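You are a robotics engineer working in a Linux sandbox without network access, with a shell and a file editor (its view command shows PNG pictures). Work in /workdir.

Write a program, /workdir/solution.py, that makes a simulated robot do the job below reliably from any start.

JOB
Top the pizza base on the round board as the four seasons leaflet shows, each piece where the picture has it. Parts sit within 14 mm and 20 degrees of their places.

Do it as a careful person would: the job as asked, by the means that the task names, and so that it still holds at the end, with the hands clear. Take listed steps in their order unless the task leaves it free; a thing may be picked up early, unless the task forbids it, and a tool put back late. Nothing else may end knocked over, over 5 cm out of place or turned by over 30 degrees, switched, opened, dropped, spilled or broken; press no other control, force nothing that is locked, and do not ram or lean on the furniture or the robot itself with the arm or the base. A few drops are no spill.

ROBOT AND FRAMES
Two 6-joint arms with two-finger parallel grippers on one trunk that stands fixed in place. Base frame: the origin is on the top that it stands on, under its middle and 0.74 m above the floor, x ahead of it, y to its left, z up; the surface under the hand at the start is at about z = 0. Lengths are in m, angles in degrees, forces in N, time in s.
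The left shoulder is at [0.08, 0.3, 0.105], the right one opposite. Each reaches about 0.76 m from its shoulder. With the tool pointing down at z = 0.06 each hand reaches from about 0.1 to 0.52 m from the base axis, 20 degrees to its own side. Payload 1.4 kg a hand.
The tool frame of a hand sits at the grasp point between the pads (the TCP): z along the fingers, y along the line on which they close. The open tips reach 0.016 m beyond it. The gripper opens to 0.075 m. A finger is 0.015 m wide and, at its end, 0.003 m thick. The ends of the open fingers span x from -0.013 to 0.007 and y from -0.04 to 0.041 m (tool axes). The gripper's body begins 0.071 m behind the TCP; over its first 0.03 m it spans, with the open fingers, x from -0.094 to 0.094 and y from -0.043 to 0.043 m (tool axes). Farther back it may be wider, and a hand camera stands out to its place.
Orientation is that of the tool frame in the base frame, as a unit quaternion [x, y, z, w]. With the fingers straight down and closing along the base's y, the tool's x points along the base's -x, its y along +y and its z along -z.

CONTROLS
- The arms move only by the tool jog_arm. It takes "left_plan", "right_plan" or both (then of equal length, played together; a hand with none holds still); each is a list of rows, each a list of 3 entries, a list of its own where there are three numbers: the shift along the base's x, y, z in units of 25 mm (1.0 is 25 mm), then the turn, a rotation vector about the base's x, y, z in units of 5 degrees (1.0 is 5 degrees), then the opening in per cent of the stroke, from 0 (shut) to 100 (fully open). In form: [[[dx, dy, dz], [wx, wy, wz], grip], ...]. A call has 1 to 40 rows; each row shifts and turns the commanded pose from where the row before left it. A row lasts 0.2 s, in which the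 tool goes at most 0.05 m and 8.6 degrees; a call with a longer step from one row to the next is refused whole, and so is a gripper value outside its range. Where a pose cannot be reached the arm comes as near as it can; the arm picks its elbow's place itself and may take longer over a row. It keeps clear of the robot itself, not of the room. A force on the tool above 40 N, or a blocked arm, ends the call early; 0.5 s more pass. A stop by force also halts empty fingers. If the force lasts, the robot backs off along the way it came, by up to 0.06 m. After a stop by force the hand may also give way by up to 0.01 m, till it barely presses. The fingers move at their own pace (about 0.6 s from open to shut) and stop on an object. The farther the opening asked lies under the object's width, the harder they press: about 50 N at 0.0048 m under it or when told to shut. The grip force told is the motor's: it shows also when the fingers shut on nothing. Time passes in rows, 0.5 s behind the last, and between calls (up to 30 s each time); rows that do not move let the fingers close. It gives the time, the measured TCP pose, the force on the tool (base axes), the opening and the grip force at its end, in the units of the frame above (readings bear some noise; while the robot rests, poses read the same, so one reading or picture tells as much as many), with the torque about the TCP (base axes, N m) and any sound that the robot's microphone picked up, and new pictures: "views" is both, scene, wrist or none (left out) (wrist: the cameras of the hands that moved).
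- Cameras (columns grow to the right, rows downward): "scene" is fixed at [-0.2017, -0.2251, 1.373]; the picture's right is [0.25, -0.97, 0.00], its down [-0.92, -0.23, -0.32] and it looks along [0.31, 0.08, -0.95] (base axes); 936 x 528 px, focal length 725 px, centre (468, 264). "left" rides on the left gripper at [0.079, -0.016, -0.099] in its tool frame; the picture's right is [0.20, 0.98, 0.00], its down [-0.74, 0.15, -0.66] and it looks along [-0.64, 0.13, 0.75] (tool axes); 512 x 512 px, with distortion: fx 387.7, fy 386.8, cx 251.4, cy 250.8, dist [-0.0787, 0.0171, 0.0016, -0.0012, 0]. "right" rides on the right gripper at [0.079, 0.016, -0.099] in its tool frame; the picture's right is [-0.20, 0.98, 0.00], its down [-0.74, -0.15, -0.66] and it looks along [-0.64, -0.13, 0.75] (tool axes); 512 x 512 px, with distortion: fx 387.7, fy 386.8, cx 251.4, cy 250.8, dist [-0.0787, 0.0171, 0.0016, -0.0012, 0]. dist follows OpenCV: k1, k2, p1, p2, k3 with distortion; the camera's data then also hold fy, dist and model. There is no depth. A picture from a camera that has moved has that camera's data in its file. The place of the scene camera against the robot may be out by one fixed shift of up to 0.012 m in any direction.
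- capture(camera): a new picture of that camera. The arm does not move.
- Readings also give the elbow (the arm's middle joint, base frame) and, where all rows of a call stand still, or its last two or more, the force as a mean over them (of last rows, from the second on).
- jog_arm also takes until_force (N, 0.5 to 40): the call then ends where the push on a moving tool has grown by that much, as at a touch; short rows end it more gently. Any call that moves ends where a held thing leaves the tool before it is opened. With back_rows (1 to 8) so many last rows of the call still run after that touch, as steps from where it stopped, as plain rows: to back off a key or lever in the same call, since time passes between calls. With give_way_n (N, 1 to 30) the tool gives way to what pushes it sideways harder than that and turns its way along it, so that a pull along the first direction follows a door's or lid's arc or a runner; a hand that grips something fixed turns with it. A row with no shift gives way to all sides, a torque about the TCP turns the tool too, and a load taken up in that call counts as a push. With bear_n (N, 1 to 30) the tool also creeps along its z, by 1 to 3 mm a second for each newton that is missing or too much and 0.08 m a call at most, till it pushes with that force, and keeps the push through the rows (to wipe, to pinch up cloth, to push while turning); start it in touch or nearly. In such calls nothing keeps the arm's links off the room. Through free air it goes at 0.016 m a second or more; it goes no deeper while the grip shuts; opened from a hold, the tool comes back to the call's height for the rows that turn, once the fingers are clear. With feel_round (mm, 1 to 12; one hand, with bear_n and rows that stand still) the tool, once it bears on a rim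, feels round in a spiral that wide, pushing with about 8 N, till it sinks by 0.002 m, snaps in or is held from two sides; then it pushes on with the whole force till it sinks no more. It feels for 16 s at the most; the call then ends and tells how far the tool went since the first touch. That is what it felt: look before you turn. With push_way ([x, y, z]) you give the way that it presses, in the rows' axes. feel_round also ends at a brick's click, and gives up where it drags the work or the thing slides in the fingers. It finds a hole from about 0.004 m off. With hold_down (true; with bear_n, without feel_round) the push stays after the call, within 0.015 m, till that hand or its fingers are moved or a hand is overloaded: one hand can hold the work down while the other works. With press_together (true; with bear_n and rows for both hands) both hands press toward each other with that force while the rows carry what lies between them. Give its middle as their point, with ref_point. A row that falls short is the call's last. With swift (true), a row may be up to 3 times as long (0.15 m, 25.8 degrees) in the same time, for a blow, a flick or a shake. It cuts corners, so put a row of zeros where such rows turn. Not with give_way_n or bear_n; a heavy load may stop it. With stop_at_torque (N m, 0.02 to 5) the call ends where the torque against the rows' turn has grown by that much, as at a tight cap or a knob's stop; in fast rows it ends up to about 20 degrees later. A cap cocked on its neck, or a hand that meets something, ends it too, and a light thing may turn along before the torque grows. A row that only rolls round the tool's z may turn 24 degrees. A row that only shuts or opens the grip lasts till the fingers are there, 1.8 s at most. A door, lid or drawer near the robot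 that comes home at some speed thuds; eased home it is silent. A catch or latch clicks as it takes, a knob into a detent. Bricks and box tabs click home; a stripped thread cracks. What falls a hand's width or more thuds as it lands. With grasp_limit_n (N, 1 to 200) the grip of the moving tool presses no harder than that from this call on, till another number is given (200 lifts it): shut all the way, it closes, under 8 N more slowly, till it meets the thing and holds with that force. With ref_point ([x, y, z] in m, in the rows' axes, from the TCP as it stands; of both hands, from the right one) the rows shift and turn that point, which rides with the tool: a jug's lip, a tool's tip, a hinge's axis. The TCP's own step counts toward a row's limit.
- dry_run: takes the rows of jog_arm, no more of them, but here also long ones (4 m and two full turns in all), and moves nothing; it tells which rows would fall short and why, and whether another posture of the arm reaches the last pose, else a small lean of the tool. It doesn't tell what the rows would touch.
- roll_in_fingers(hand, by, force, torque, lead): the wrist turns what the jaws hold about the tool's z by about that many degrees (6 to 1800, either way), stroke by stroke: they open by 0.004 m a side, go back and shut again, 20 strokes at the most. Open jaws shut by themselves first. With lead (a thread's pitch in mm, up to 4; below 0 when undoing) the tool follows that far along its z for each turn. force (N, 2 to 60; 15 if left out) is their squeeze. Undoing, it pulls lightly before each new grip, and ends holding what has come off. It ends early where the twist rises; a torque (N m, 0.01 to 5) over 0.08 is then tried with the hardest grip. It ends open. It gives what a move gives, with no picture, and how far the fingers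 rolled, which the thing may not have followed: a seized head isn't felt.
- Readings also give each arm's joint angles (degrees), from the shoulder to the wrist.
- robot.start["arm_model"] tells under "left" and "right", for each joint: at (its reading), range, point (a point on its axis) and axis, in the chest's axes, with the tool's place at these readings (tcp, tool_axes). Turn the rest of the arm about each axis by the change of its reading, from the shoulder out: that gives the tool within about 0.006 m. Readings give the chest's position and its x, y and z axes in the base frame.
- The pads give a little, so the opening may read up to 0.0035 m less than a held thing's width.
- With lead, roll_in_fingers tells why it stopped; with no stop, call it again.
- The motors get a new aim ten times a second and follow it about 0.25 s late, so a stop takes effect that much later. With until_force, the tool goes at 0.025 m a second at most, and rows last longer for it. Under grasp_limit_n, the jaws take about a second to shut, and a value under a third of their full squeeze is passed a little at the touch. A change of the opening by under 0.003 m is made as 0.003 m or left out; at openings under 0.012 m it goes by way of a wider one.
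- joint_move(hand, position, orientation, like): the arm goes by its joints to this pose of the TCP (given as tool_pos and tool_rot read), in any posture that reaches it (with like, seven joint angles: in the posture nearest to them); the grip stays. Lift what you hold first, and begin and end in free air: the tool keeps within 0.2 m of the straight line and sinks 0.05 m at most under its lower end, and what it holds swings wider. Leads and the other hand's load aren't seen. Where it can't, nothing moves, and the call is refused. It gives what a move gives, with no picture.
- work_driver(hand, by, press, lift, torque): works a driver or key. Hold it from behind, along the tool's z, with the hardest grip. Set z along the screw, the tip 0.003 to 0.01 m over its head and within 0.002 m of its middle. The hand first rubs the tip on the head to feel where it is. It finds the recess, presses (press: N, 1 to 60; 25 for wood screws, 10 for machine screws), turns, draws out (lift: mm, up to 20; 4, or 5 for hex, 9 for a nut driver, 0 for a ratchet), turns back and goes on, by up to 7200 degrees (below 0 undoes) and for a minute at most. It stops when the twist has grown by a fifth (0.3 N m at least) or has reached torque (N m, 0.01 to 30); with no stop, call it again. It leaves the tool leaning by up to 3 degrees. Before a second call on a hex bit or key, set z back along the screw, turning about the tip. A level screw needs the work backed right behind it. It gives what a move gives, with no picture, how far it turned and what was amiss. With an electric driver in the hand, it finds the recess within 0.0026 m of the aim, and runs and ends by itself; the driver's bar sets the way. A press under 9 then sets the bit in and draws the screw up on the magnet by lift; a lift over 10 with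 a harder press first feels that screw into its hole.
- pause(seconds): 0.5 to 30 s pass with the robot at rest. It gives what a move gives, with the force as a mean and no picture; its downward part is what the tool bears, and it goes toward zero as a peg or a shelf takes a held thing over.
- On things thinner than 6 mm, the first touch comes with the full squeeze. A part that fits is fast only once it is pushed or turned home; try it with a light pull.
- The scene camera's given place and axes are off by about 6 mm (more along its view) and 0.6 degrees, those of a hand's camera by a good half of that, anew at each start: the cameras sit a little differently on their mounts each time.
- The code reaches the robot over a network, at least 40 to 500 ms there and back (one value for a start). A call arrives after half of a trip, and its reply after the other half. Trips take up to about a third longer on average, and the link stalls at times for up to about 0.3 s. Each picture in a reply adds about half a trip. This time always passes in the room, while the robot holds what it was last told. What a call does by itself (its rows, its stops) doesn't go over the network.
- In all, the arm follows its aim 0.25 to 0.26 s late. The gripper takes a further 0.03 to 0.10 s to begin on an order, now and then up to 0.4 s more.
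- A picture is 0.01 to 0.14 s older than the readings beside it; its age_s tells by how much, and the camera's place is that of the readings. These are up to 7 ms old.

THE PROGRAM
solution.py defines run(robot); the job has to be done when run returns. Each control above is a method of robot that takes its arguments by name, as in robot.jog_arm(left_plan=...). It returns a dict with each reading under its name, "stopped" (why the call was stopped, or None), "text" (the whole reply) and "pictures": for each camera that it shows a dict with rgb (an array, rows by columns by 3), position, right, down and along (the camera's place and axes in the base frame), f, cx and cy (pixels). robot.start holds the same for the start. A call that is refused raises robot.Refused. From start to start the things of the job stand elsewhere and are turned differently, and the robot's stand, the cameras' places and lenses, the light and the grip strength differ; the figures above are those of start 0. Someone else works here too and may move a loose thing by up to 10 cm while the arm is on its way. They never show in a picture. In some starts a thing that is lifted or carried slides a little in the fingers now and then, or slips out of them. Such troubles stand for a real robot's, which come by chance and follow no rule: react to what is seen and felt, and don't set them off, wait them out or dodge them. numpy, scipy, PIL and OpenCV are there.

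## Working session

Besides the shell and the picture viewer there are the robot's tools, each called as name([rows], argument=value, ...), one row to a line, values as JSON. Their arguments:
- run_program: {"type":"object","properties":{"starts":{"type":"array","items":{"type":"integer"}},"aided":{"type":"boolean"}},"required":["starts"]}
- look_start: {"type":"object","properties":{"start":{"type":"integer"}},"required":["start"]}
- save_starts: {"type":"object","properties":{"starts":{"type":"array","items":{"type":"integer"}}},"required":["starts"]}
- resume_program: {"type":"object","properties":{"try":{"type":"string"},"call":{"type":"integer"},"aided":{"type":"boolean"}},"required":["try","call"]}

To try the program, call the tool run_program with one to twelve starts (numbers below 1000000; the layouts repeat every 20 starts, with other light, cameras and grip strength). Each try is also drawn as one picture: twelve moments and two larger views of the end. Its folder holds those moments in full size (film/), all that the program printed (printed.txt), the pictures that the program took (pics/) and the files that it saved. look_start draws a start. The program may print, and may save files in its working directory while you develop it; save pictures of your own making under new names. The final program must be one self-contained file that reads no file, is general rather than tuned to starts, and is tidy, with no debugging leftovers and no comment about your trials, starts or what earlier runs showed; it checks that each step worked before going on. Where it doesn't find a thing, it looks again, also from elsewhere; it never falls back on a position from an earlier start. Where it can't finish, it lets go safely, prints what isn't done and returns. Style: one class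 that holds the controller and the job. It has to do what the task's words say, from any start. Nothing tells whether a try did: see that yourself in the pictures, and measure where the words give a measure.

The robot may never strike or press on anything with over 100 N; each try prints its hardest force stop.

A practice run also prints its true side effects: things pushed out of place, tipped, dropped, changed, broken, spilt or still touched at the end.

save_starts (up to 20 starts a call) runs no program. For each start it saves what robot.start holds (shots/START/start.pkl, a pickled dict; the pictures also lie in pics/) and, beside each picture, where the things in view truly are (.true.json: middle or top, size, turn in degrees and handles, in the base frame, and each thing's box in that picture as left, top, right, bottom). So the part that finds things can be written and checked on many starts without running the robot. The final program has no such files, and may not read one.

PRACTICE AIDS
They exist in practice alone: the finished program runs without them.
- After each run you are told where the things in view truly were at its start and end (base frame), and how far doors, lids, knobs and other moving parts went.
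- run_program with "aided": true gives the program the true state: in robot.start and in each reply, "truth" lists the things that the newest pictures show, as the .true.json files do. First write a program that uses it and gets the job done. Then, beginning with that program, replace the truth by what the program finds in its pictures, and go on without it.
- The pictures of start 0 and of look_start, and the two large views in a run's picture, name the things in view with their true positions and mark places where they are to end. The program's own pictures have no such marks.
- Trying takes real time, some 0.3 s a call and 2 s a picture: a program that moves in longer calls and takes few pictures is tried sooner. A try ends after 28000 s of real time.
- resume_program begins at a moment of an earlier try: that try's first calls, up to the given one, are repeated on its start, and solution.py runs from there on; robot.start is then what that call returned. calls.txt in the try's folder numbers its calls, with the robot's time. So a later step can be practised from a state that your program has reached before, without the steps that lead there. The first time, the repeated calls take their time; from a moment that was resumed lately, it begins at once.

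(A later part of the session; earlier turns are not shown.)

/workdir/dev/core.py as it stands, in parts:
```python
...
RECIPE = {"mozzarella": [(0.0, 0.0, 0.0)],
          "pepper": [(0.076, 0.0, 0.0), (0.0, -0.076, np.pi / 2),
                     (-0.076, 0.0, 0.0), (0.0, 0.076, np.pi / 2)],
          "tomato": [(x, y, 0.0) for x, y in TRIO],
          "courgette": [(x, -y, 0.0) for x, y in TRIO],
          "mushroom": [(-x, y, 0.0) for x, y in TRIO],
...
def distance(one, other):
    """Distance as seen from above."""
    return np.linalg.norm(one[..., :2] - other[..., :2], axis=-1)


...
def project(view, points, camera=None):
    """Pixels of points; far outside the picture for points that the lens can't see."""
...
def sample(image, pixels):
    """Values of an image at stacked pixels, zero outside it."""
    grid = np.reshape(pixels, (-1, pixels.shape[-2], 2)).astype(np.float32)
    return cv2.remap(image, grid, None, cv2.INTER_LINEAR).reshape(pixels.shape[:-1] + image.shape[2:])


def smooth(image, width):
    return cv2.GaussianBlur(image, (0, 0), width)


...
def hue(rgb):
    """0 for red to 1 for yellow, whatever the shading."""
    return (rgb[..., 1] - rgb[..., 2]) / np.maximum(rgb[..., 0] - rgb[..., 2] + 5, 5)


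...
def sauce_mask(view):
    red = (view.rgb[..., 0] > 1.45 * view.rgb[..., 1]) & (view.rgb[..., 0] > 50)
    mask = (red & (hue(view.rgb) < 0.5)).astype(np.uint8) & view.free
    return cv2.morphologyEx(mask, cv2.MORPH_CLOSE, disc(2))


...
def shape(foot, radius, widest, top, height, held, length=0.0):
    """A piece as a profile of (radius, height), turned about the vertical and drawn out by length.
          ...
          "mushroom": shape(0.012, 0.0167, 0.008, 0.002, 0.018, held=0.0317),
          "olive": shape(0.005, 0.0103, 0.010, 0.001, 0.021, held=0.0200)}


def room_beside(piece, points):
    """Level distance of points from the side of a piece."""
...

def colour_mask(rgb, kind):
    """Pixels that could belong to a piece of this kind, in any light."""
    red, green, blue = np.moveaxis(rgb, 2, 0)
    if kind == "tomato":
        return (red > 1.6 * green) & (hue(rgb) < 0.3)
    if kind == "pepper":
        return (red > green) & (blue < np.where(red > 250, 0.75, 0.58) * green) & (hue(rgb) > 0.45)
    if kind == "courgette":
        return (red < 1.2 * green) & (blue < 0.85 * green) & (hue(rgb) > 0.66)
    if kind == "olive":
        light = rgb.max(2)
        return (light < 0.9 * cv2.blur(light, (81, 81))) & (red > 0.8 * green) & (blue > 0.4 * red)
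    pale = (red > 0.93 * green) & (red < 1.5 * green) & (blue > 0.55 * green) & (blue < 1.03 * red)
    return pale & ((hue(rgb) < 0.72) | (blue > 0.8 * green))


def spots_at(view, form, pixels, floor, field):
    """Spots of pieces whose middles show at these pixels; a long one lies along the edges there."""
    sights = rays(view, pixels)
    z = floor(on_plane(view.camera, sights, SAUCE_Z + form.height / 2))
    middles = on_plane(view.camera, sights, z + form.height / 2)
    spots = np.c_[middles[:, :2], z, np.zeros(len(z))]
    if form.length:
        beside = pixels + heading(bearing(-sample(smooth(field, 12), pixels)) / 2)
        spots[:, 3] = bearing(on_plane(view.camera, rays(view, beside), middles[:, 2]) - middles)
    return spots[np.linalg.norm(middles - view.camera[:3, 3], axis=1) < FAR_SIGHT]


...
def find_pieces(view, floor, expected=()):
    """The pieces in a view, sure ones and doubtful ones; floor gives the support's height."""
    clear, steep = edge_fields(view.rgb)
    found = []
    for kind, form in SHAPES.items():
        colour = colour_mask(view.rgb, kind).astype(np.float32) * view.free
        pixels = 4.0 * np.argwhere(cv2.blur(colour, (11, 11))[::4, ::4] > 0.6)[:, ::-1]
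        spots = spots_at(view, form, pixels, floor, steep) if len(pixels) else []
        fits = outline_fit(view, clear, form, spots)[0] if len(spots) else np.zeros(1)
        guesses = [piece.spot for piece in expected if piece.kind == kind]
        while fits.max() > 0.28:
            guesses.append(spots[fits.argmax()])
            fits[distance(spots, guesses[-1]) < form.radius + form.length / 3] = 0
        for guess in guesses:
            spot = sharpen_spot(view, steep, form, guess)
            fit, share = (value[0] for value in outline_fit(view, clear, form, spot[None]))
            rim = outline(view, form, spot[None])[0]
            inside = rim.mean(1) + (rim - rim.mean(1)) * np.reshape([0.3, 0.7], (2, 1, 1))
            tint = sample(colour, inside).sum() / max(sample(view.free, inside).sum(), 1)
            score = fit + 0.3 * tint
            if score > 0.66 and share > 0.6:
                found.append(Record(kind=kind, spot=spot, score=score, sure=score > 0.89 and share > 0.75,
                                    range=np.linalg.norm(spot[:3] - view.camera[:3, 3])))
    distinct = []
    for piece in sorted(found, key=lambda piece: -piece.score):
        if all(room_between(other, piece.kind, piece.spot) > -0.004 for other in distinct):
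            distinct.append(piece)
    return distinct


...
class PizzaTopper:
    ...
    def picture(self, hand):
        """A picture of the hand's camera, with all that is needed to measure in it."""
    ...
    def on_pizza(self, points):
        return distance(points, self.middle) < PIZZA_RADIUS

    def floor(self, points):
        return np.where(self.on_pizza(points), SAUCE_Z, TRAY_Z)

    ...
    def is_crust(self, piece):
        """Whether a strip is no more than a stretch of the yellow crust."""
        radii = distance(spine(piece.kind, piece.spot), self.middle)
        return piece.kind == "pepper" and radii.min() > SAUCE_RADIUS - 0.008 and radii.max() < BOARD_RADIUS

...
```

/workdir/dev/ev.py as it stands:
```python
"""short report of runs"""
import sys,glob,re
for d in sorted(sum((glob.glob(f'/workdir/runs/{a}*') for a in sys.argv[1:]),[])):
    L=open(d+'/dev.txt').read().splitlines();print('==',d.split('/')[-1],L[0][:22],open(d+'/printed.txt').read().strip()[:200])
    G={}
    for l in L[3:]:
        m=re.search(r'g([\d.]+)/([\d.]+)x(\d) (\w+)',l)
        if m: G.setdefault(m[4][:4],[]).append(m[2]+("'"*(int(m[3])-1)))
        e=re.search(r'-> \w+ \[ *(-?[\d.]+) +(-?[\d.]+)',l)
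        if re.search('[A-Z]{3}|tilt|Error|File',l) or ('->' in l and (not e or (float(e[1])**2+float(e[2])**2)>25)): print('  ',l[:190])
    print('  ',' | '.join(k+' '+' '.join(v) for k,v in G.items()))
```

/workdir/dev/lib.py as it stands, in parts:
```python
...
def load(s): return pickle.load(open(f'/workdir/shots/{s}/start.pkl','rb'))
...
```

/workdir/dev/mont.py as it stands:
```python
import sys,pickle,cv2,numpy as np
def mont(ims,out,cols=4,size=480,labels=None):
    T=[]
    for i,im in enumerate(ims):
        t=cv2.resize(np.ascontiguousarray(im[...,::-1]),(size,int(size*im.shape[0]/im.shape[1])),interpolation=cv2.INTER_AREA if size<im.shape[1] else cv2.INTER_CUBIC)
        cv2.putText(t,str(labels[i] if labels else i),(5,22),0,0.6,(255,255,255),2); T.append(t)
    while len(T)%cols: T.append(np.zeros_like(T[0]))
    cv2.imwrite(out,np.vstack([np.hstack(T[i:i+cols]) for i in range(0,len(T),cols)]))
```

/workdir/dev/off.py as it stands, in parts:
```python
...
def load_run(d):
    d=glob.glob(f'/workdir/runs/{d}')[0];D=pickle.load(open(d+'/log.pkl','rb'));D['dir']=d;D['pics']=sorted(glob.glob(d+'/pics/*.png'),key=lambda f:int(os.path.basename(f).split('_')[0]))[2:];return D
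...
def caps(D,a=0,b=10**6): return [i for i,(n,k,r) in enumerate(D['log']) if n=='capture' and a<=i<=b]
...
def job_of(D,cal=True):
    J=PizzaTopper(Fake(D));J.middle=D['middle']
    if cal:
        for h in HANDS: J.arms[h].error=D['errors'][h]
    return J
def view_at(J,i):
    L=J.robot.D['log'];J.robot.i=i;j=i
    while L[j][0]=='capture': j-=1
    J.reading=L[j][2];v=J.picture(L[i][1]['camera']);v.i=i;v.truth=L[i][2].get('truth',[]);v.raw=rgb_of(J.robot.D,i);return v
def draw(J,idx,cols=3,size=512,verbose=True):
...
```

```bash
cd /workdir/dev; python ev.py 027 | grep -v "the held thing left" | grep -v "^   mozz" | cut -c1-170 | head -120
```

```text
== 027_start39 60 cal [ 390. -151.] 6 The pizza is topped.
   209 [191] g30.2/3.4x2 tomato left RELAY [472. 165.] 2.7 [ 10. -18. -44.] -> toma [-0.2 -0.1] 1.24
   412 END [] [ 390.3 -151.2] -0.1 18 cpu 40
== 027_start40 60 cal [ 347. -104.] 7 The pizza is topped.
   317   FORGET olive [ 292.9 -451. ]
   317   FORGET olive [ 292.9 -451. ]
   317   PICK FAILED 0.0346
   317 [315]  olive right  [ 293. -451.] 0.8 [  5. -33.  32.] ->
   317   SEARCH olive
   319   SEARCHED True
   393 END [] [ 347.6 -103.1] 0.2 18 cpu 38
== 027_start41 64 cal [342.  -3.] 781 The pizza is topped.
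   403 END [] [341.8  -3.1] -0.1 18 cpu 38
== 027_start42 60 cal [ 347. -101.] 7 The pizza is topped.
   63   FORGET mozzarella [ 208.2 -433.4]
   63   FORGET mozzarella [ 208.2 -433.4]
   63   PICK FAILED 0.05
   63 [61]  mozzarella right  [ 208. -433.] 0.3 [  5. -42.  35.] ->
   63   SEARCH mozzarella
   65   SEARCHED True
   399 END [] [347.3 -99.9] -0.0 18 cpu 41
== 027_start43 60 cal [344.   1.] 712 The pizza is topped.
   377 END [] [344.3  -0.2] 0.3 18 cpu 40
== 027_start44 60 cal [392.  46.] 716 The pizza is topped.
   175   FORGET tomato [473.9 289.9]
   189   SEARCH tomato
   191   SEARCHED True
   396 END [] [392.8  46. ] -0.2 18 cpu 39
== 027_start45 70 cal [359. -99.] 638 The pizza is topped.
   92   SEARCH pepper
   138   SEARCHED True
   322   FORGET mushroom [359.9 142.1]
   451 END [] [358.8 -98.5] 0.1 18 cpu 50
== 027_start46 60 cal [326.   2.] 791 The pizza is topped.
   396 END [] [326.6   2. ] 0.0 18 cpu 42
== 027_start5010 59 cal [390. -54.] 728 The pizza is topped.
   96 STOPPED stopped in row 3 (right hand): the force on the tool changed by as much as was asked; the commanded pose now lies on the row's line, as far along as the too
   154 [137] g12.7/4.7x2 pepper left RELAY [313. 319.] 10.4 [  0.  90. -91.] -> pepp [-0.3 -1.1] 1.22
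   359   FORGET olive [ 315.4 -356.3]
   416 END [] [390.  -54.1] -0.3 18 cpu 42
== 027_start5012 86 cal [341. -57.] 830 Stopped: no way was found to lay all of the courgette
Not done: courgette, mushroom, olive
   89   PICK FAILED 0.0502
   89 [87]  mushroom right  [ 402. -415.] 0.3 [  5. -19.  41.] ->
   239   SEARCH courgette
   425   SEARCHED False
   428   PICK FAILED 0.046
   428 [426]  mushroom right  [ 406. -490.] 0.6 [  5. -29.  47.] ->
   429 END ['courgette', 'mushroom', 'olive'] [341.1 -56.1] 0.2 18 cpu 49
== 027_start5013 60 cal [ 390. -153.] 7 The pizza is topped.
   97 [78] g12.8/2.2x1 pepper right  [310. 114.] 2.6 [15. 90. -0.] -> pepp [5.1 0.8] 1.15
   148 [134] g12.9/2.1x1 pepper left RELAY [256. 228.] 5.6 [  0. -91. -91.] -> pepp [-0.2  0.3] 1.19
   222 [205] g30.2/4.0x2 tomato left RELAY [471. 169.] 2.8 [ 10. -18. -44.] -> toma [-0.5  0.5] 1.22
   243   SEARCH courgette
   375   SEARCHED True
   566 END [] [ 390.6 -153. ] -0.1 18 cpu 58
== 027_start5015 60 cal [ 397. -100.] 6 The pizza is topped.
   212 [195] g30.6/2.1x1 tomato left RELAY [478. 216.] 4.0 [ 10. -11. -35.] -> toma [ 0.7 -0.1] 1.23
   410 END [] [ 397.  -100.6] -0.2 18 cpu 41
```

```bash
cd /workdir/dev; cut -c1-200 ../runs/027_start5012/dev.txt
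```

```text
86 cal [341. -57.] 830 cpu 20 {'mozzarella': 2, 'pepper': 4, 'tomato': 3, 'courgette': 2, 'mushroom': 3, 'olive': 4}
86   right [ 0.4 -0.4  0.1  1.7  3.5 -2.6] [-0.   1.5  0.7  0.6 -0.8 -0. ] [  3.    3.6  -6.4   0.  -14.3  -0. ] [ 0.5  1.6  6.2 10.6  0.9 -3.9] err  
86   left [ 0.6  0.   0.5 -1.8  0.4 -0.2] [ 0.   1.4 -0.1  0.8  0.2 -0. ] [ -3.   -3.6  -1.9  -1.9 -14.2   0. ] [ 4.4 -2.2 -0.3 -4.   0.2 -1.8] err  
89   PICK FAILED 0.0502
89 [87]  mushroom right  [ 402. -415.] 0.3 [  5. -19.  41.] ->
108 [90] g35.0/3.2x2 mozzarella right  [ 216. -415.] 0.2 [  5. -36.  41.] -> mozz [1.9 0.6] 1.14
124 [109] g12.5/2.6x1 pepper left  [267. 318.] 6.8 [20. 89. -0.] -> pepp [0.3 1.4] 1.08
145 [125] g12.5/4.3x2 pepper left  [212. 319.] 7.1 [ 20.  89. -90.] -> pepp [ 0.1 -0. ] 1.09
164 [146] g12.5/4.3x2 pepper left  [211. 203.] 2.8 [  5. -90.   0.] -> pepp [ 3.1 -0.6] 1.11
183 [165] g12.5/4.6x2 pepper left  [267. 204.] 2.3 [  5. -90. -90.] -> pepp [-0.3  1.3] 1.11
200 [184] g31.2/2.5x1 tomato left  [426. 333.] 1.3 [ 10.   5. -44.] -> toma [ 2.7 -1. ] 1.07
209 STOPPED stopped in row 3 (left hand): the held thing left the tool; the commanded pose is now the measured one
215 STOPPED stopped in row 3 (left hand): the held thing left the tool; the commanded pose is now the measured one
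219 [201] g30.8/3.9x1 tomato left  [427. 259.] 4.3 [20. -6.  5.] -> toma [-2.2 -1.3] 0.98
239 [220] g30.4/2.6x2 tomato left  [425. 185.] 3.0 [ 10. -17. -99.] -> toma [ 0.5 -0.8] 0.99
239   SEARCH courgette
425   SEARCHED False
428   PICK FAILED 0.046
428 [426]  mushroom right  [ 406. -490.] 0.6 [  5. -29.  47.] ->
429 END ['courgette', 'mushroom', 'olive'] [341.1 -56.1] 0.2 18 cpu 49
```

```bash
cd /workdir/dev; cat > d3.py <<'E'
from off import *
D=load_run('027_start5012');J=job_of(D)
print(caps(D,0,90))
draw(J,[c for c in caps(D,0,90)][13:22]+[89,428,242],cols=4,size=400)
E
python d3.py
```

```text
[3, 5, 7, 9, 11, 13, 15, 17, 19, 21, 24, 26, 28, 31, 33, 35, 37, 39, 41, 43, 45, 47, 49, 51, 53, 55, 57, 60, 62, 64, 66, 68, 70, 72, 74, 76, 78, 80, 82, 84, 86, 89]
31
33
35
37
39
41
43
45 oliv[ 306. -330.]1.08 oliv[ 306. -387.]1.03 cour[ 405. -340.]0.85?
47 oliv[ 305. -443.]1.08 oliv[ 305. -328.]1.01 mush[ 218. -415.]0.96? cour[ 403. -339.]0.87? pepp[ 274. -191.]0.66?
89 cour[ 406. -490.]1.09 mush[ 404. -416.]0.89 mozz[ 405. -344.]0.84?
428 mush[ 407. -416.]1.06? mush[ 408. -492.]1.03
242 mozz[343. -54.]1.07 pepp[ 342. -132.]0.94 pepp[268. -57.]0.90 pepp[415. -56.]0.88?
```

View /workdir/tmp/a.png

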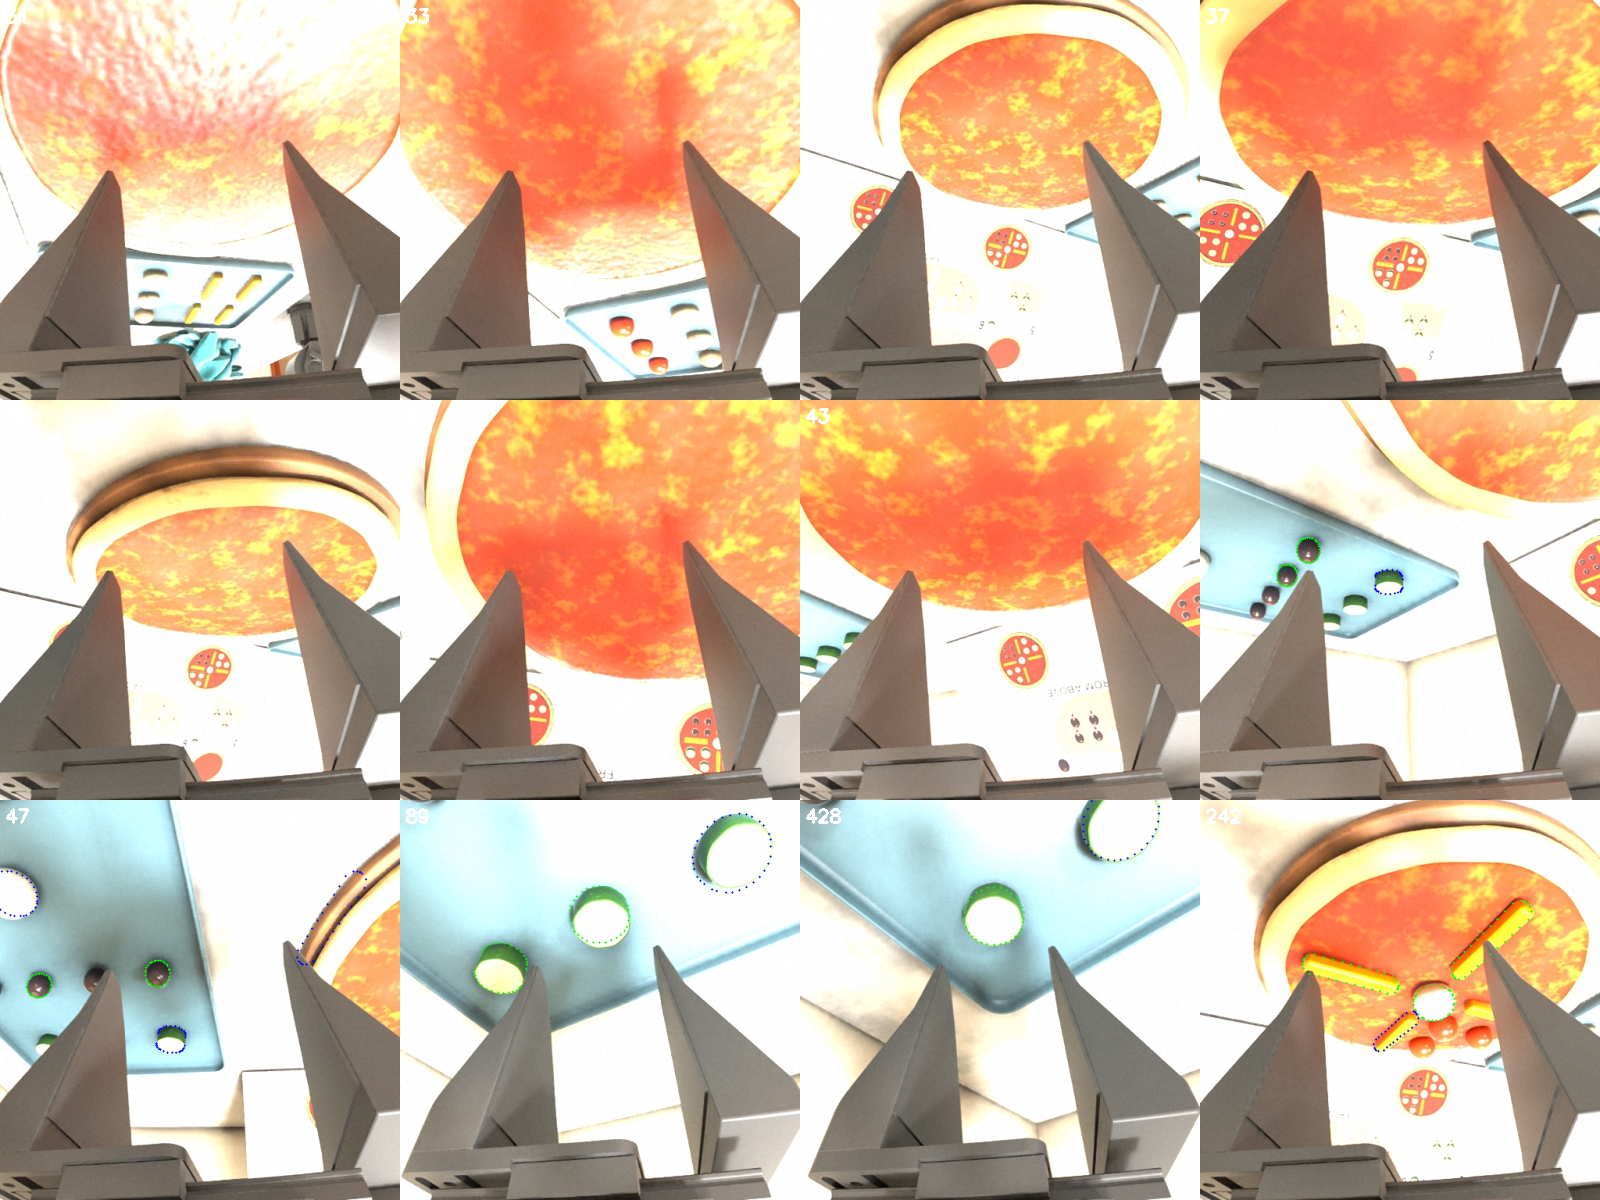

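save_starts(starts=[6000,6001,6002,6003,6004,6005,6006,6007,6008,6009,6010,6011,6012,6013,6014,6015,6016,6017,6018,6019])

```text
shots/6000: start.pkl, pics/000_scene.true.json, pics/000_right.true.json, pics/000_left.true.json
shots/6001: start.pkl, pics/000_scene.true.json, pics/000_right.true.json, pics/000_left.true.json
shots/6002: start.pkl, pics/000_scene.true.json, pics/000_right.true.json, pics/000_left.true.json
shots/6003: start.pkl, pics/000_scene.true.json, pics/000_right.true.json, pics/000_left.true.json
shots/6004: start.pkl, pics/000_scene.true.json, pics/000_right.true.json, pics/000_left.true.json
shots/6005: start.pkl, pics/000_scene.true.json, pics/000_right.true.json, pics/000_left.true.json
shots/6006: start.pkl, pics/000_scene.true.json, pics/000_right.true.json, pics/000_left.true.json
shots/6007: start.pkl, pics/000_scene.true.json, pics/000_right.true.json, pics/000_left.true.json
shots/6008: start.pkl, pics/000_scene.true.json, pics/000_right.true.json, pics/000_left.true.json
shots/6009: start.pkl, pics/000_scene.true.json, pics/000_right.true.json, pics/000_left.true.json
shots/6010: start.pkl, pics/000_scene.true.json, pics/000_right.true.json, pics/000_left.true.json
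shots/6011: start.pkl, pics/000_scene.true.json, pics/000_right.true.json, pics/000_left.true.json
shots/6012: start.pkl, pics/000_scene.true.json, pics/000_right.true.json, pics/000_left.true.json
shots/6013: start.pkl, pics/000_scene.true.json, pics/000_right.true.json, pics/000_left.true.json
shots/6014: start.pkl, pics/000_scene.true.json, pics/000_right.true.json, pics/000_left.true.json
shots/6015: start.pkl, pics/000_scene.true.json, pics/000_right.true.json, pics/000_left.true.json
shots/6016: start.pkl, pics/000_scene.true.json, pics/000_right.true.json, pics/000_left.true.json
shots/6017: start.pkl, pics/000_scene.true.json, pics/000_right.true.json, pics/000_left.true.json
shots/6018: start.pkl, pics/000_scene.true.json, pics/000_right.true.json, pics/000_left.true.json
shots/6019: start.pkl, pics/000_scene.true.json, pics/000_right.true.json, pics/000_left.true.json
```

save_starts(starts=[6020,6021,6022,6023,6024,6025,6026,6027,6028,6029,6030,6031,6032,6033,6034,6035,6036,6037,6038,6039])

```text
shots/6020: start.pkl, pics/000_scene.true.json, pics/000_right.true.json, pics/000_left.true.json
shots/6021: start.pkl, pics/000_scene.true.json, pics/000_right.true.json, pics/000_left.true.json
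shots/6022: start.pkl, pics/000_scene.true.json, pics/000_right.true.json, pics/000_left.true.json
shots/6023: start.pkl, pics/000_scene.true.json, pics/000_right.true.json, pics/000_left.true.json
shots/6024: start.pkl, pics/000_scene.true.json, pics/000_right.true.json, pics/000_left.true.json
shots/6025: start.pkl, pics/000_scene.true.json, pics/000_right.true.json, pics/000_left.true.json
shots/6026: start.pkl, pics/000_scene.true.json, pics/000_right.true.json, pics/000_left.true.json
shots/6027: start.pkl, pics/000_scene.true.json, pics/000_right.true.json, pics/000_left.true.json
shots/6028: start.pkl, pics/000_scene.true.json, pics/000_right.true.json, pics/000_left.true.json
shots/6029: start.pkl, pics/000_scene.true.json, pics/000_right.true.json, pics/000_left.true.json
shots/6030: start.pkl, pics/000_scene.true.json, pics/000_right.true.json, pics/000_left.true.json
shots/6031: start.pkl, pics/000_scene.true.json, pics/000_right.true.json, pics/000_left.true.json
shots/6032: start.pkl, pics/000_scene.true.json, pics/000_right.true.json, pics/000_left.true.json
shots/6033: start.pkl, pics/000_scene.true.json, pics/000_right.true.json, pics/000_left.true.json
shots/6034: start.pkl, pics/000_scene.true.json, pics/000_right.true.json, pics/000_left.true.json
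shots/6035: start.pkl, pics/000_scene.true.json, pics/000_right.true.json, pics/000_left.true.json
shots/6036: start.pkl, pics/000_scene.true.json, pics/000_right.true.json, pics/000_left.true.json
shots/6037: start.pkl, pics/000_scene.true.json, pics/000_right.true.json, pics/000_left.true.json
shots/6038: start.pkl, pics/000_scene.true.json, pics/000_right.true.json, pics/000_left.true.json
shots/6039: start.pkl, pics/000_scene.true.json, pics/000_right.true.json, pics/000_left.true.json
```

save_starts(starts=[6040,6041,6042,6043,6044,6045,6046,6047,6048,6049,6050,6051,6052,6053,6054,6055,6056,6057,6058,6059])

```text
shots/6040: start.pkl, pics/000_scene.true.json, pics/000_right.true.json, pics/000_left.true.json
shots/6041: start.pkl, pics/000_scene.true.json, pics/000_right.true.json, pics/000_left.true.json
shots/6042: start.pkl, pics/000_scene.true.json, pics/000_right.true.json, pics/000_left.true.json
shots/6043: start.pkl, pics/000_scene.true.json, pics/000_right.true.json, pics/000_left.true.json
shots/6044: start.pkl, pics/000_scene.true.json, pics/000_right.true.json, pics/000_left.true.json
shots/6045: start.pkl, pics/000_scene.true.json, pics/000_right.true.json, pics/000_left.true.json
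shots/6046: start.pkl, pics/000_scene.true.json, pics/000_right.true.json, pics/000_left.true.json
shots/6047: start.pkl, pics/000_scene.true.json, pics/000_right.true.json, pics/000_left.true.json
shots/6048: start.pkl, pics/000_scene.true.json, pics/000_right.true.json, pics/000_left.true.json
shots/6049: start.pkl, pics/000_scene.true.json, pics/000_right.true.json, pics/000_left.true.json
shots/6050: start.pkl, pics/000_scene.true.json, pics/000_right.true.json, pics/000_left.true.json
shots/6051: start.pkl, pics/000_scene.true.json, pics/000_right.true.json, pics/000_left.true.json
shots/6052: start.pkl, pics/000_scene.true.json, pics/000_right.true.json, pics/000_left.true.json
shots/6053: start.pkl, pics/000_scene.true.json, pics/000_right.true.json, pics/000_left.true.json
shots/6054: start.pkl, pics/000_scene.true.json, pics/000_right.true.json, pics/000_left.true.json
shots/6055: start.pkl, pics/000_scene.true.json, pics/000_right.true.json, pics/000_left.true.json
shots/6056: start.pkl, pics/000_scene.true.json, pics/000_right.true.json, pics/000_left.true.json
shots/6057: start.pkl, pics/000_scene.true.json, pics/000_right.true.json, pics/000_left.true.json
shots/6058: start.pkl, pics/000_scene.true.json, pics/000_right.true.json, pics/000_left.true.json
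shots/6059: start.pkl, pics/000_scene.true.json, pics/000_right.true.json, pics/000_left.true.json
```

save_starts(starts=[6060,6061,6062,6063,6064,6065,6066,6067,6068,6069,6070,6071,6072,6073,6074,6075,6076,6077,6078,6079])

```text
shots/6060: start.pkl, pics/000_scene.true.json, pics/000_right.true.json, pics/000_left.true.json
shots/6061: start.pkl, pics/000_scene.true.json, pics/000_right.true.json, pics/000_left.true.json
shots/6062: start.pkl, pics/000_scene.true.json, pics/000_right.true.json, pics/000_left.true.json
shots/6063: start.pkl, pics/000_scene.true.json, pics/000_right.true.json, pics/000_left.true.json
shots/6064: start.pkl, pics/000_scene.true.json, pics/000_right.true.json, pics/000_left.true.json
shots/6065: start.pkl, pics/000_scene.true.json, pics/000_right.true.json, pics/000_left.true.json
shots/6066: start.pkl, pics/000_scene.true.json, pics/000_right.true.json, pics/000_left.true.json
shots/6067: start.pkl, pics/000_scene.true.json, pics/000_right.true.json, pics/000_left.true.json
shots/6068: start.pkl, pics/000_scene.true.json, pics/000_right.true.json, pics/000_left.true.json
shots/6069: start.pkl, pics/000_scene.true.json, pics/000_right.true.json, pics/000_left.true.json
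shots/6070: start.pkl, pics/000_scene.true.json, pics/000_right.true.json, pics/000_left.true.json
shots/6071: start.pkl, pics/000_scene.true.json, pics/000_right.true.json, pics/000_left.true.json
shots/6072: start.pkl, pics/000_scene.true.json, pics/000_right.true.json, pics/000_left.true.json
shots/6073: start.pkl, pics/000_scene.true.json, pics/000_right.true.json, pics/000_left.true.json
shots/6074: start.pkl, pics/000_scene.true.json, pics/000_right.true.json, pics/000_left.true.json
shots/6075: start.pkl, pics/000_scene.true.json, pics/000_right.true.json, pics/000_left.true.json
shots/6076: start.pkl, pics/000_scene.true.json, pics/000_right.true.json, pics/000_left.true.json
shots/6077: start.pkl, pics/000_scene.true.json, pics/000_right.true.json, pics/000_left.true.json
shots/6078: start.pkl, pics/000_scene.true.json, pics/000_right.true.json, pics/000_left.true.json
shots/6079: start.pkl, pics/000_scene.true.json, pics/000_right.true.json, pics/000_left.true.json
```

save_starts(starts=[6080,6081,6082,6083,6084,6085,6086,6087,6088,6089,6090,6091,6092,6093,6094,6095,6096,6097,6098,6099])

```text
shots/6080: start.pkl, pics/000_scene.true.json, pics/000_right.true.json, pics/000_left.true.json
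shots/6081: start.pkl, pics/000_scene.true.json, pics/000_right.true.json, pics/000_left.true.json
shots/6082: start.pkl, pics/000_scene.true.json, pics/000_right.true.json, pics/000_left.true.json
shots/6083: start.pkl, pics/000_scene.true.json, pics/000_right.true.json, pics/000_left.true.json
shots/6084: start.pkl, pics/000_scene.true.json, pics/000_right.true.json, pics/000_left.true.json
shots/6085: start.pkl, pics/000_scene.true.json, pics/000_right.true.json, pics/000_left.true.json
shots/6086: start.pkl, pics/000_scene.true.json, pics/000_right.true.json, pics/000_left.true.json
shots/6087: start.pkl, pics/000_scene.true.json, pics/000_right.true.json, pics/000_left.true.json
shots/6088: start.pkl, pics/000_scene.true.json, pics/000_right.true.json, pics/000_left.true.json
shots/6089: start.pkl, pics/000_scene.true.json, pics/000_right.true.json, pics/000_left.true.json
shots/6090: start.pkl, pics/000_scene.true.json, pics/000_right.true.json, pics/000_left.true.json
shots/6091: start.pkl, pics/000_scene.true.json, pics/000_right.true.json, pics/000_left.true.json
shots/6092: start.pkl, pics/000_scene.true.json, pics/000_right.true.json, pics/000_left.true.json
shots/6093: start.pkl, pics/000_scene.true.json, pics/000_right.true.json, pics/000_left.true.json
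shots/6094: start.pkl, pics/000_scene.true.json, pics/000_right.true.json, pics/000_left.true.json
shots/6095: start.pkl, pics/000_scene.true.json, pics/000_right.true.json, pics/000_left.true.json
shots/6096: start.pkl, pics/000_scene.true.json, pics/000_right.true.json, pics/000_left.true.json
shots/6097: start.pkl, pics/000_scene.true.json, pics/000_right.true.json, pics/000_left.true.json
shots/6098: start.pkl, pics/000_scene.true.json, pics/000_right.true.json, pics/000_left.true.json
shots/6099: start.pkl, pics/000_scene.true.json, pics/000_right.true.json, pics/000_left.true.json
```

```bash
cd /workdir/dev; cat > d4.py <<'E'
from off import *
rows=[]
def stats(d):
    o=[]
    for h in ('right','left'):
        im=cv2.imread(f'{d}/pics/000_{h}.png')[...,::-1].astype(float)
        body=im[450:500,120:380].reshape(-1,3)   # gripper body
        top=im[:300].reshape(-1,3)
        o+=[np.median(body.mean(1)),np.median(top.mean(1)),(top.min(1)>250).mean()*100]
    return o
for d in sorted(glob.glob('../shots/6???'))+sorted(glob.glob('../runs/02[567]_*')):
    try: rows.append((d.split('/')[-1],*stats(d)))
    except Exception as e: pass
A=np.array([r[1:] for r in rows]);print(len(rows));print(np.percentile(A,[0,5,25,50,75,95,100],axis=0))
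f=lambda r:f"{r[0]}: R {r[1]:.0f}/{r[2]:.0f}/{r[3]:.0f} L {r[4]:.0f}/{r[5]:.0f}/{r[6]:.0f}"
print('bright R',*[f(r) for r in sorted(rows,key=lambda r:-r[1])[:8]],sep='\n')
print('bright L',*[f(r) for r in sorted(rows,key=lambda r:-r[4])[:8]],sep='\n')
print('dark',*[f(r) for r in sorted(rows,key=lambda r:min(r[1],r[4]))[:6]],sep='\n')
print([f(r) for r in rows if '501' in r[0]])
E
python d4.py; ls ../runs/027_start5012/pics | head -4
```

```text
136
[[ 20.33  66.     0.    24.33  92.33   0.  ]
 [ 32.25  87.33   0.    28.92 107.42   0.  ]
 [ 38.33 103.58   0.    38.   119.92   0.  ]
 [ 44.   115.67   0.    43.33 128.83   0.  ]
 [ 49.75 130.29   0.    48.17 140.     0.  ]
 [ 66.   153.83   0.31  60.5  154.92   0.  ]
 [123.33 240.33  38.44 183.33 182.     0.04]]
bright R
6063: R 123/119/0 L 42/138/0
027_start5012: R 123/240/38 L 40/130/0
6005: R 83/165/15 L 63/153/0
6011: R 81/192/22 L 38/113/0
6069: R 78/174/1 L 41/134/0
027_start5013: R 73/175/2 L 45/140/0
6042: R 69/122/0 L 55/144/0
6060: R 65/125/0 L 54/141/0
bright L
027_start39: R 37/123/0 L 183/144/0
027_start41: R 52/133/0 L 147/132/0
6065: R 37/101/0 L 138/123/0
6014: R 58/110/0 L 74/156/0
6005: R 83/165/15 L 63/153/0
6056: R 50/117/0 L 62/132/0
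026_start30: R 55/107/0 L 62/99/0
6084: R 53/144/0 L 60/148/0
dark
6092: R 20/66/0 L 29/114/0
026_start29: R 31/112/0 L 24/123/0
025_start15: R 26/83/0 L 25/128/0
6015: R 32/91/0 L 26/135/0
6077: R 40/114/0 L 26/93/0
026_start32: R 39/100/0 L 28/113/0
['027_start5010: R 45/107/0 L 42/118/0', '027_start5012: R 123/240/38 L 40/130/0', '027_start5013: R 73/175/2 L 45/140/0', '027_start5015: R 37/94/0 L 36/138/0']
000_left.json
000_left.png
000_right.json
000_right.png
```

```bash
cd /workdir/dev; cat > d5.py <<'E'
from off import *
R=[]
for d in sorted(glob.glob('../shots/6???'))+sorted(glob.glob('../runs/02[567]_*')):
    for h in ('right','left'):
        im=cv2.imread(f'{d}/pics/000_{h}.png')[...,::-1];f=im.astype(np.float32)
        fing=f[400:420,40:100].reshape(-1,3) if h=='right' else f[400:420,410:470].reshape(-1,3)
        g=f.mean(2);noise=np.median(np.abs(g-smooth(g,1.5))[:300])/max(np.median(g[:300]),1)*100
        m=np.median(f[455:505,120:380].reshape(-1,3),0)
        R.append((d.split('/')[-1][-5:]+h[0],im,np.percentile(f[:300].mean(2),50),m[0]/m[2],noise,m[1]*2/(m[0]+m[2])))
S=lambda k,n,s:sorted(R,key=lambda r:s*r[k])[:n]
sel=S(2,7,-1)+S(2,3,1)+S(3,2,-1)+S(3,2,1)+S(4,1,-1)
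print([(r[0],round(float(r[2])),round(float(r[3]),2),round(float(r[4]),1)) for r in sel])
mont([r[1].copy() for r in sel],'../tmp/a.png',5,280,[r[0] for r in sel])
E
python d5.py
```

```text
[('t5012r', 240, 1.21, 0.4), ('6011r', 192, 1.3, 0.7), ('6067l', 182, 1.29, 0.8), ('t5013r', 175, 1.44, 0.8), ('6069r', 174, 1.39, 0.7), ('6009l', 172, 1.32, 0.3), ('6005r', 165, 1.23, 0.7), ('6092r', 66, 1.5, 1.6), ('art15r', 83, 1.45, 1.0), ('6040r', 85, 1.19, 0.6), ('6093r', 113, 1.89, 0.9), ('6053r', 124, 1.73, 1.0), ('6056l', 132, 0.98, 0.7), ('art36r', 109, 1.0, 1.2), ('6077l', 93, 1.68, 1.7)]
```

View /workdir/tmp/a.png

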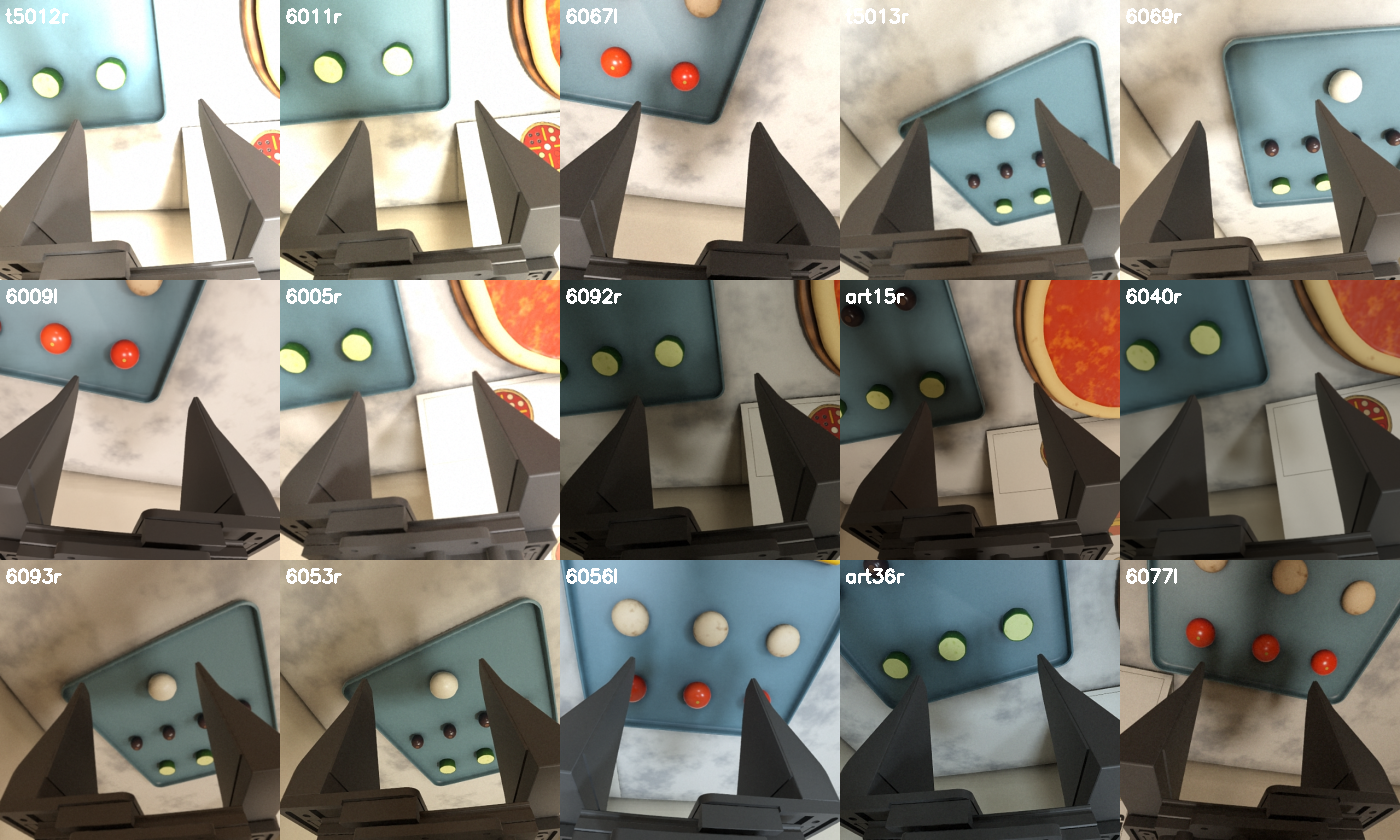

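```bash
cd /workdir/dev; nproc; cp core.py core_old.py; cat > ex.py <<'E'
"""exposure benchmark: reference = old detector on the untouched picture"""
import os
os.environ['OMP_NUM_THREADS']='1';os.environ['OPENBLAS_NUM_THREADS']='1'
from off import *
import core,core_old
from multiprocessing import Pool
cv2.setNumThreads(1)
CONDS={'same':(1,1,1),'x1.6':(1.6,1.6,1.6),'x2.3':(2.3,2.3,2.3),'warm1.8':(2.0,1.8,1.55),'cool1.8':(1.62,1.8,2.0),'warm':(1.1,1,.87),'cool':(.9,1,1.12),'dark':(.55,.55,.55)}
RUNS=sorted(glob.glob('../runs/026_*'))
def work(a):
    d,which=a;D=load_run(os.path.basename(d));J=job_of(D);out=[];mod=core if which=='new' else core_old
    for i in caps(D)[int(d[-1])%4::4]:
        v=view_at(J,i);ref=[p for p in core_old.find_pieces(v,J.floor) if not J.is_crust(p)]
        for c,g in CONDS.items():
            v.rgb=smooth(np.clip(v.raw*np.float32(g),0,255),0.8)
            new=[p for p in mod.find_pieces(v,J.floor) if not J.is_crust(p)]
            for p in ref:
                if p.sure and p.range<0.24:
                    q=min(new,key=lambda q:distance(q.spot,p.spot),default=None)
                    if q is None or distance(q.spot,p.spot)>0.012: r='lost'
                    elif q.kind!=p.kind: r=('W:' if q.sure else 'w:')+q.kind[:4]
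                    elif not q.sure: r='unsure'
                    else: r='ok' if distance(q.spot,p.spot)<0.003 else 'off'
                    out.append((c,p.kind,r,d[-7:],i,p.spot[:2],J.on_pizza(p.spot)))
            for q in new:
                if q.sure and all(distance(q.spot,p.spot)>0.015 for p in ref): out.append((c,q.kind,'FALSE',d[-7:],i,q.spot[:2],J.on_pizza(q.spot)))
    return out
if __name__=='__main__':
    R=sum(Pool(os.cpu_count()).map(work,[(d,sys.argv[1]) for d in RUNS],1),[]);pickle.dump(R,open(f'../tmp/ex_{sys.argv[1]}.pkl','wb'))
    for c in CONDS:
        print(f'{c:8}',' | '.join(k[:4]+' '+' '.join(f'{r}{n}' if r!='ok' else str(n) for r,n in sorted(Counter(x[2] for x in R if x[0]==c and x[1]==k).items(),key=lambda t:(t[0]!='ok',t[0]))) for k in RECIPE))
E
time python ex.py old
```

```text
2
same     mozz 46 | pepp 107 | toma 52 | cour 72 | mush 64 | oliv 100
x1.6     mozz 46 FALSE1 | pepp 90 FALSE2 lost6 off1 unsure10 | toma 40 W:mush4 lost3 unsure5 | cour 57 W:mozz3 W:mush10 w:mozz1 w:mush1 | mush 56 FALSE1 W:cour8 | oliv 100
x2.3     mozz 44 unsure2 | pepp 51 lost37 off1 unsure18 | toma 16 W:mush4 lost10 unsure4 w:mozz1 w:mush17 | cour 25 W:mozz9 W:mush24 lost1 w:mozz6 w:mush7 | mush 54 W:cour4 unsure6 | oliv 100
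warm1.8  mozz 42 unsure2 w:cour2 | pepp 76 lost16 off2 unsure13 | toma 26 W:mush5 lost14 unsure5 w:mush2 | cour 60 W:mozz3 W:mush6 w:mozz1 w:mush2 | mush 26 FALSE1 W:cour31 lost1 unsure4 w:cour2 | oliv 97 unsure3
cool1.8  mozz 46 FALSE1 | pepp 78 FALSE2 lost16 off1 unsure12 | toma 36 W:mush5 lost2 unsure4 w:mush5 | cour 32 W:mozz8 W:mush24 lost1 w:mozz2 w:mush5 | mush 64 | oliv 100
warm     mozz 45 unsure1 | pepp 103 FALSE1 lost1 off2 unsure1 | toma 51 unsure1 | cour 70 lost1 unsure1 | mush 61 FALSE1 lost1 unsure2 | oliv 99 unsure1
cool     mozz 32 FALSE1 lost12 unsure1 w:mush1 | pepp 107 | toma 51 unsure1 | cour 72 | mush 63 lost1 | oliv 100
dark     mozz 45 unsure1 | pepp 105 off1 unsure1 | toma 46 unsure6 | cour 72 | mush 64 | oliv 100
real	5m18.954s
user	10m3.483s
sys	0m6.923s
```

```bash
cd /workdir/dev; python - <<'E'
s=open('core.py').read()
old=s[s.index('def colour_mask(rgb, kind):'):s.index('def spots_at(')]
new='''def colour_mask(rgb, kind):
    """Pixels that could belong to a piece of this kind, in any light."""
    red, green, blue = np.moveaxis(rgb, 2, 0)
    if kind == "tomato":
        return np.where(red > 250, (green < 190) & (hue(rgb) < 0.45), (red > 1.6 * green) & (hue(rgb) < 0.3))
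    if kind == "pepper":
        return (red > 0.98 * green) & (blue < np.where(red > 250, 0.75, 0.58) * green) & (hue(rgb) > 0.45)
    if kind == "courgette":
        return (red < 1.2 * green) & (blue < 0.85 * green) & (hue(rgb) > 0.66)
    if kind == "olive":
        light = rgb.max(2)
        return (light < 0.9 * cv2.blur(light, (81, 81))) & (red > 0.8 * green) & (blue > 0.4 * red)
    pale = (red > 0.9 * green) & (red < 1.5 * green) & (blue > 0.55 * green) & (blue < 1.15 * red)
    return pale & ((hue(rgb) < 0.72) | (blue > 0.8 * green))


def colour_evidence(view, kind):
    """How much each pixel speaks for a kind, and its weight; overexposed pale pixels tell little."""
    red, green, blue = np.moveaxis(view.rgb, 2, 0)
    burnt = (np.maximum(red, green) > 248) & (green > 190) & (blue > 0.55 * green)
    colour = colour_mask(view.rgb, kind)
    if kind in BURNS_OUT:
        colour = np.where(burnt, BURNS_OUT[kind], colour)
    return np.float32(colour) * view.free, np.float32(np.where(burnt, 0.1, 1.0)) * view.free


'''
s=s.replace(old,new)
s=s.replace('''        colour = colour_mask(view.rgb, kind).astype(np.float32) * view.free
''','''        colour, weight = colour_evidence(view, kind)
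''')
s=s.replace('''            inside = rim.mean(1) + (rim - rim.mean(1)) * np.reshape([0.3, 0.7], (2, 1, 1))
            tint = sample(colour, inside).sum() / max(sample(view.free, inside).sum(), 1)
''','''            inside = rim.mean(1) + (rim - rim.mean(1)) * np.reshape([0.3, 0.6, 0.8], (3, 1, 1))
            tint = np.average(sample(colour, inside), weights=sample(weight, inside) + 1e-6)
''')
s=s.replace('''          "olive": shape(0.005, 0.0103, 0.010, 0.001, 0.021, held=0.0200)}
''','''          "olive": shape(0.005, 0.0103, 0.010, 0.001, 0.021, held=0.0200)}
# How well it suits a kind to look all but white in an overexposed picture.
BURNS_OUT = {"mozzarella": 1.0, "mushroom": 1.0, "courgette": 0.7, "tomato": 0.4}
''')
open('core.py','w').write(s)
E
time python ex.py new
```

```text
same     mozz 45 unsure1 | pepp 106 unsure1 | toma 52 | cour 72 | mush 64 | oliv 100
x1.6     mozz 46 | pepp 106 off1 | toma 51 FALSE1 w:mush1 | cour 72 | mush 64 FALSE2 | oliv 100
x2.3     mozz 45 unsure1 | pepp 99 FALSE1 off4 unsure4 | toma 34 W:mush1 lost7 unsure5 w:cour1 w:mush4 | cour 68 W:mush1 unsure3 | mush 57 unsure7 | oliv 100
warm1.8  mozz 45 unsure1 | pepp 104 off2 unsure1 | toma 44 unsure7 w:mush1 | cour 72 | mush 60 FALSE1 lost1 unsure3 | oliv 96 unsure4
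cool1.8  mozz 46 | pepp 105 FALSE1 off1 unsure1 | toma 51 w:mush1 | cour 72 | mush 64 FALSE1 | oliv 100
warm     mozz 45 unsure1 | pepp 102 FALSE1 lost1 off2 unsure2 | toma 52 | cour 70 lost1 unsure1 | mush 61 FALSE1 lost1 unsure2 | oliv 96 unsure4
cool     mozz 45 FALSE1 lost1 | pepp 107 | toma 52 | cour 72 | mush 64 | oliv 100
dark     mozz 45 unsure1 | pepp 104 off1 unsure2 | toma 51 unsure1 | cour 72 | mush 64 | oliv 100
real	6m28.256s
user	12m6.874s
sys	0m8.329s
```

```bash
cd /workdir/dev; cat > d6.py <<'E'
from off import *
from ex import CONDS
R=pickle.load(open('../tmp/ex_new.pkl','rb'));ims=[];labs=[]
sel=[x for x in R if x[2]=='FALSE' or x[2].startswith('W:')]+[x for x in R if x[2]=='lost' and x[0]=='x2.3'][:3]
for c,k,r,d,i,sp,_ in sel:
    D=load_run('026_'+d);J=job_of(D);v=view_at(J,i);im=np.clip(v.raw*np.float32(CONDS[c]),0,255).astype(np.uint8)
    p=project(v,np.array([[*sp,J.floor(sp)+.008]]))[0];im=cv2.copyMakeBorder(im,90,90,90,90,0);x,y=p.astype(int)+90
    cv2.circle(im,(x,y),2,(0,255,0),-1);ims.append(im[y-90:y+90,x-90:x+90].copy());labs.append(f'{c} {k[:4]} {r[:6]}')
D=load_run('027_start5012');J=job_of(D)
for i in (3,5,9,31,35,41):
    v=view_at(J,i);im=v.raw.copy();im[sauce_mask(v)>0]//=2;ims.append(im);labs.append(i)
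mont(ims,'../tmp/a.png',7,200,labs)
for d in ('027_start5012','027_start5013'):
    D=load_run(d);J=job_of(D);C=Counter()
    for i in caps(D,0,430):
        v=view_at(J,i)
        if v.hand=='right':
            for p in find_pieces(v,J.floor):
                if p.sure and not J.on_pizza(p.spot) and p.spot[1]<J.middle[1]: C[(p.kind[:4],*[int(a) for a in (p.spot[:2]*50).round()*20])]+=1
    print(d,sorted(C.items()))
E
python d6.py
```

```text
027_start5012 [(('cour', 400, -500), 1), (('cour', 400, -480), 13), (('cour', 400, -420), 17), (('cour', 400, -340), 16), (('mozz', 220, -420), 4), (('oliv', 300, -500), 18), (('oliv', 300, -440), 14), (('oliv', 300, -380), 17), (('oliv', 300, -320), 16)]
027_start5013 [(('cour', 400, -420), 13), (('cour', 420, -480), 10), (('cour', 440, -560), 6), (('mozz', 240, -540), 2), (('oliv', 300, -420), 12), (('oliv', 320, -480), 10), (('oliv', 320, -420), 1), (('oliv', 340, -540), 10), (('oliv', 360, -600), 7)]
```

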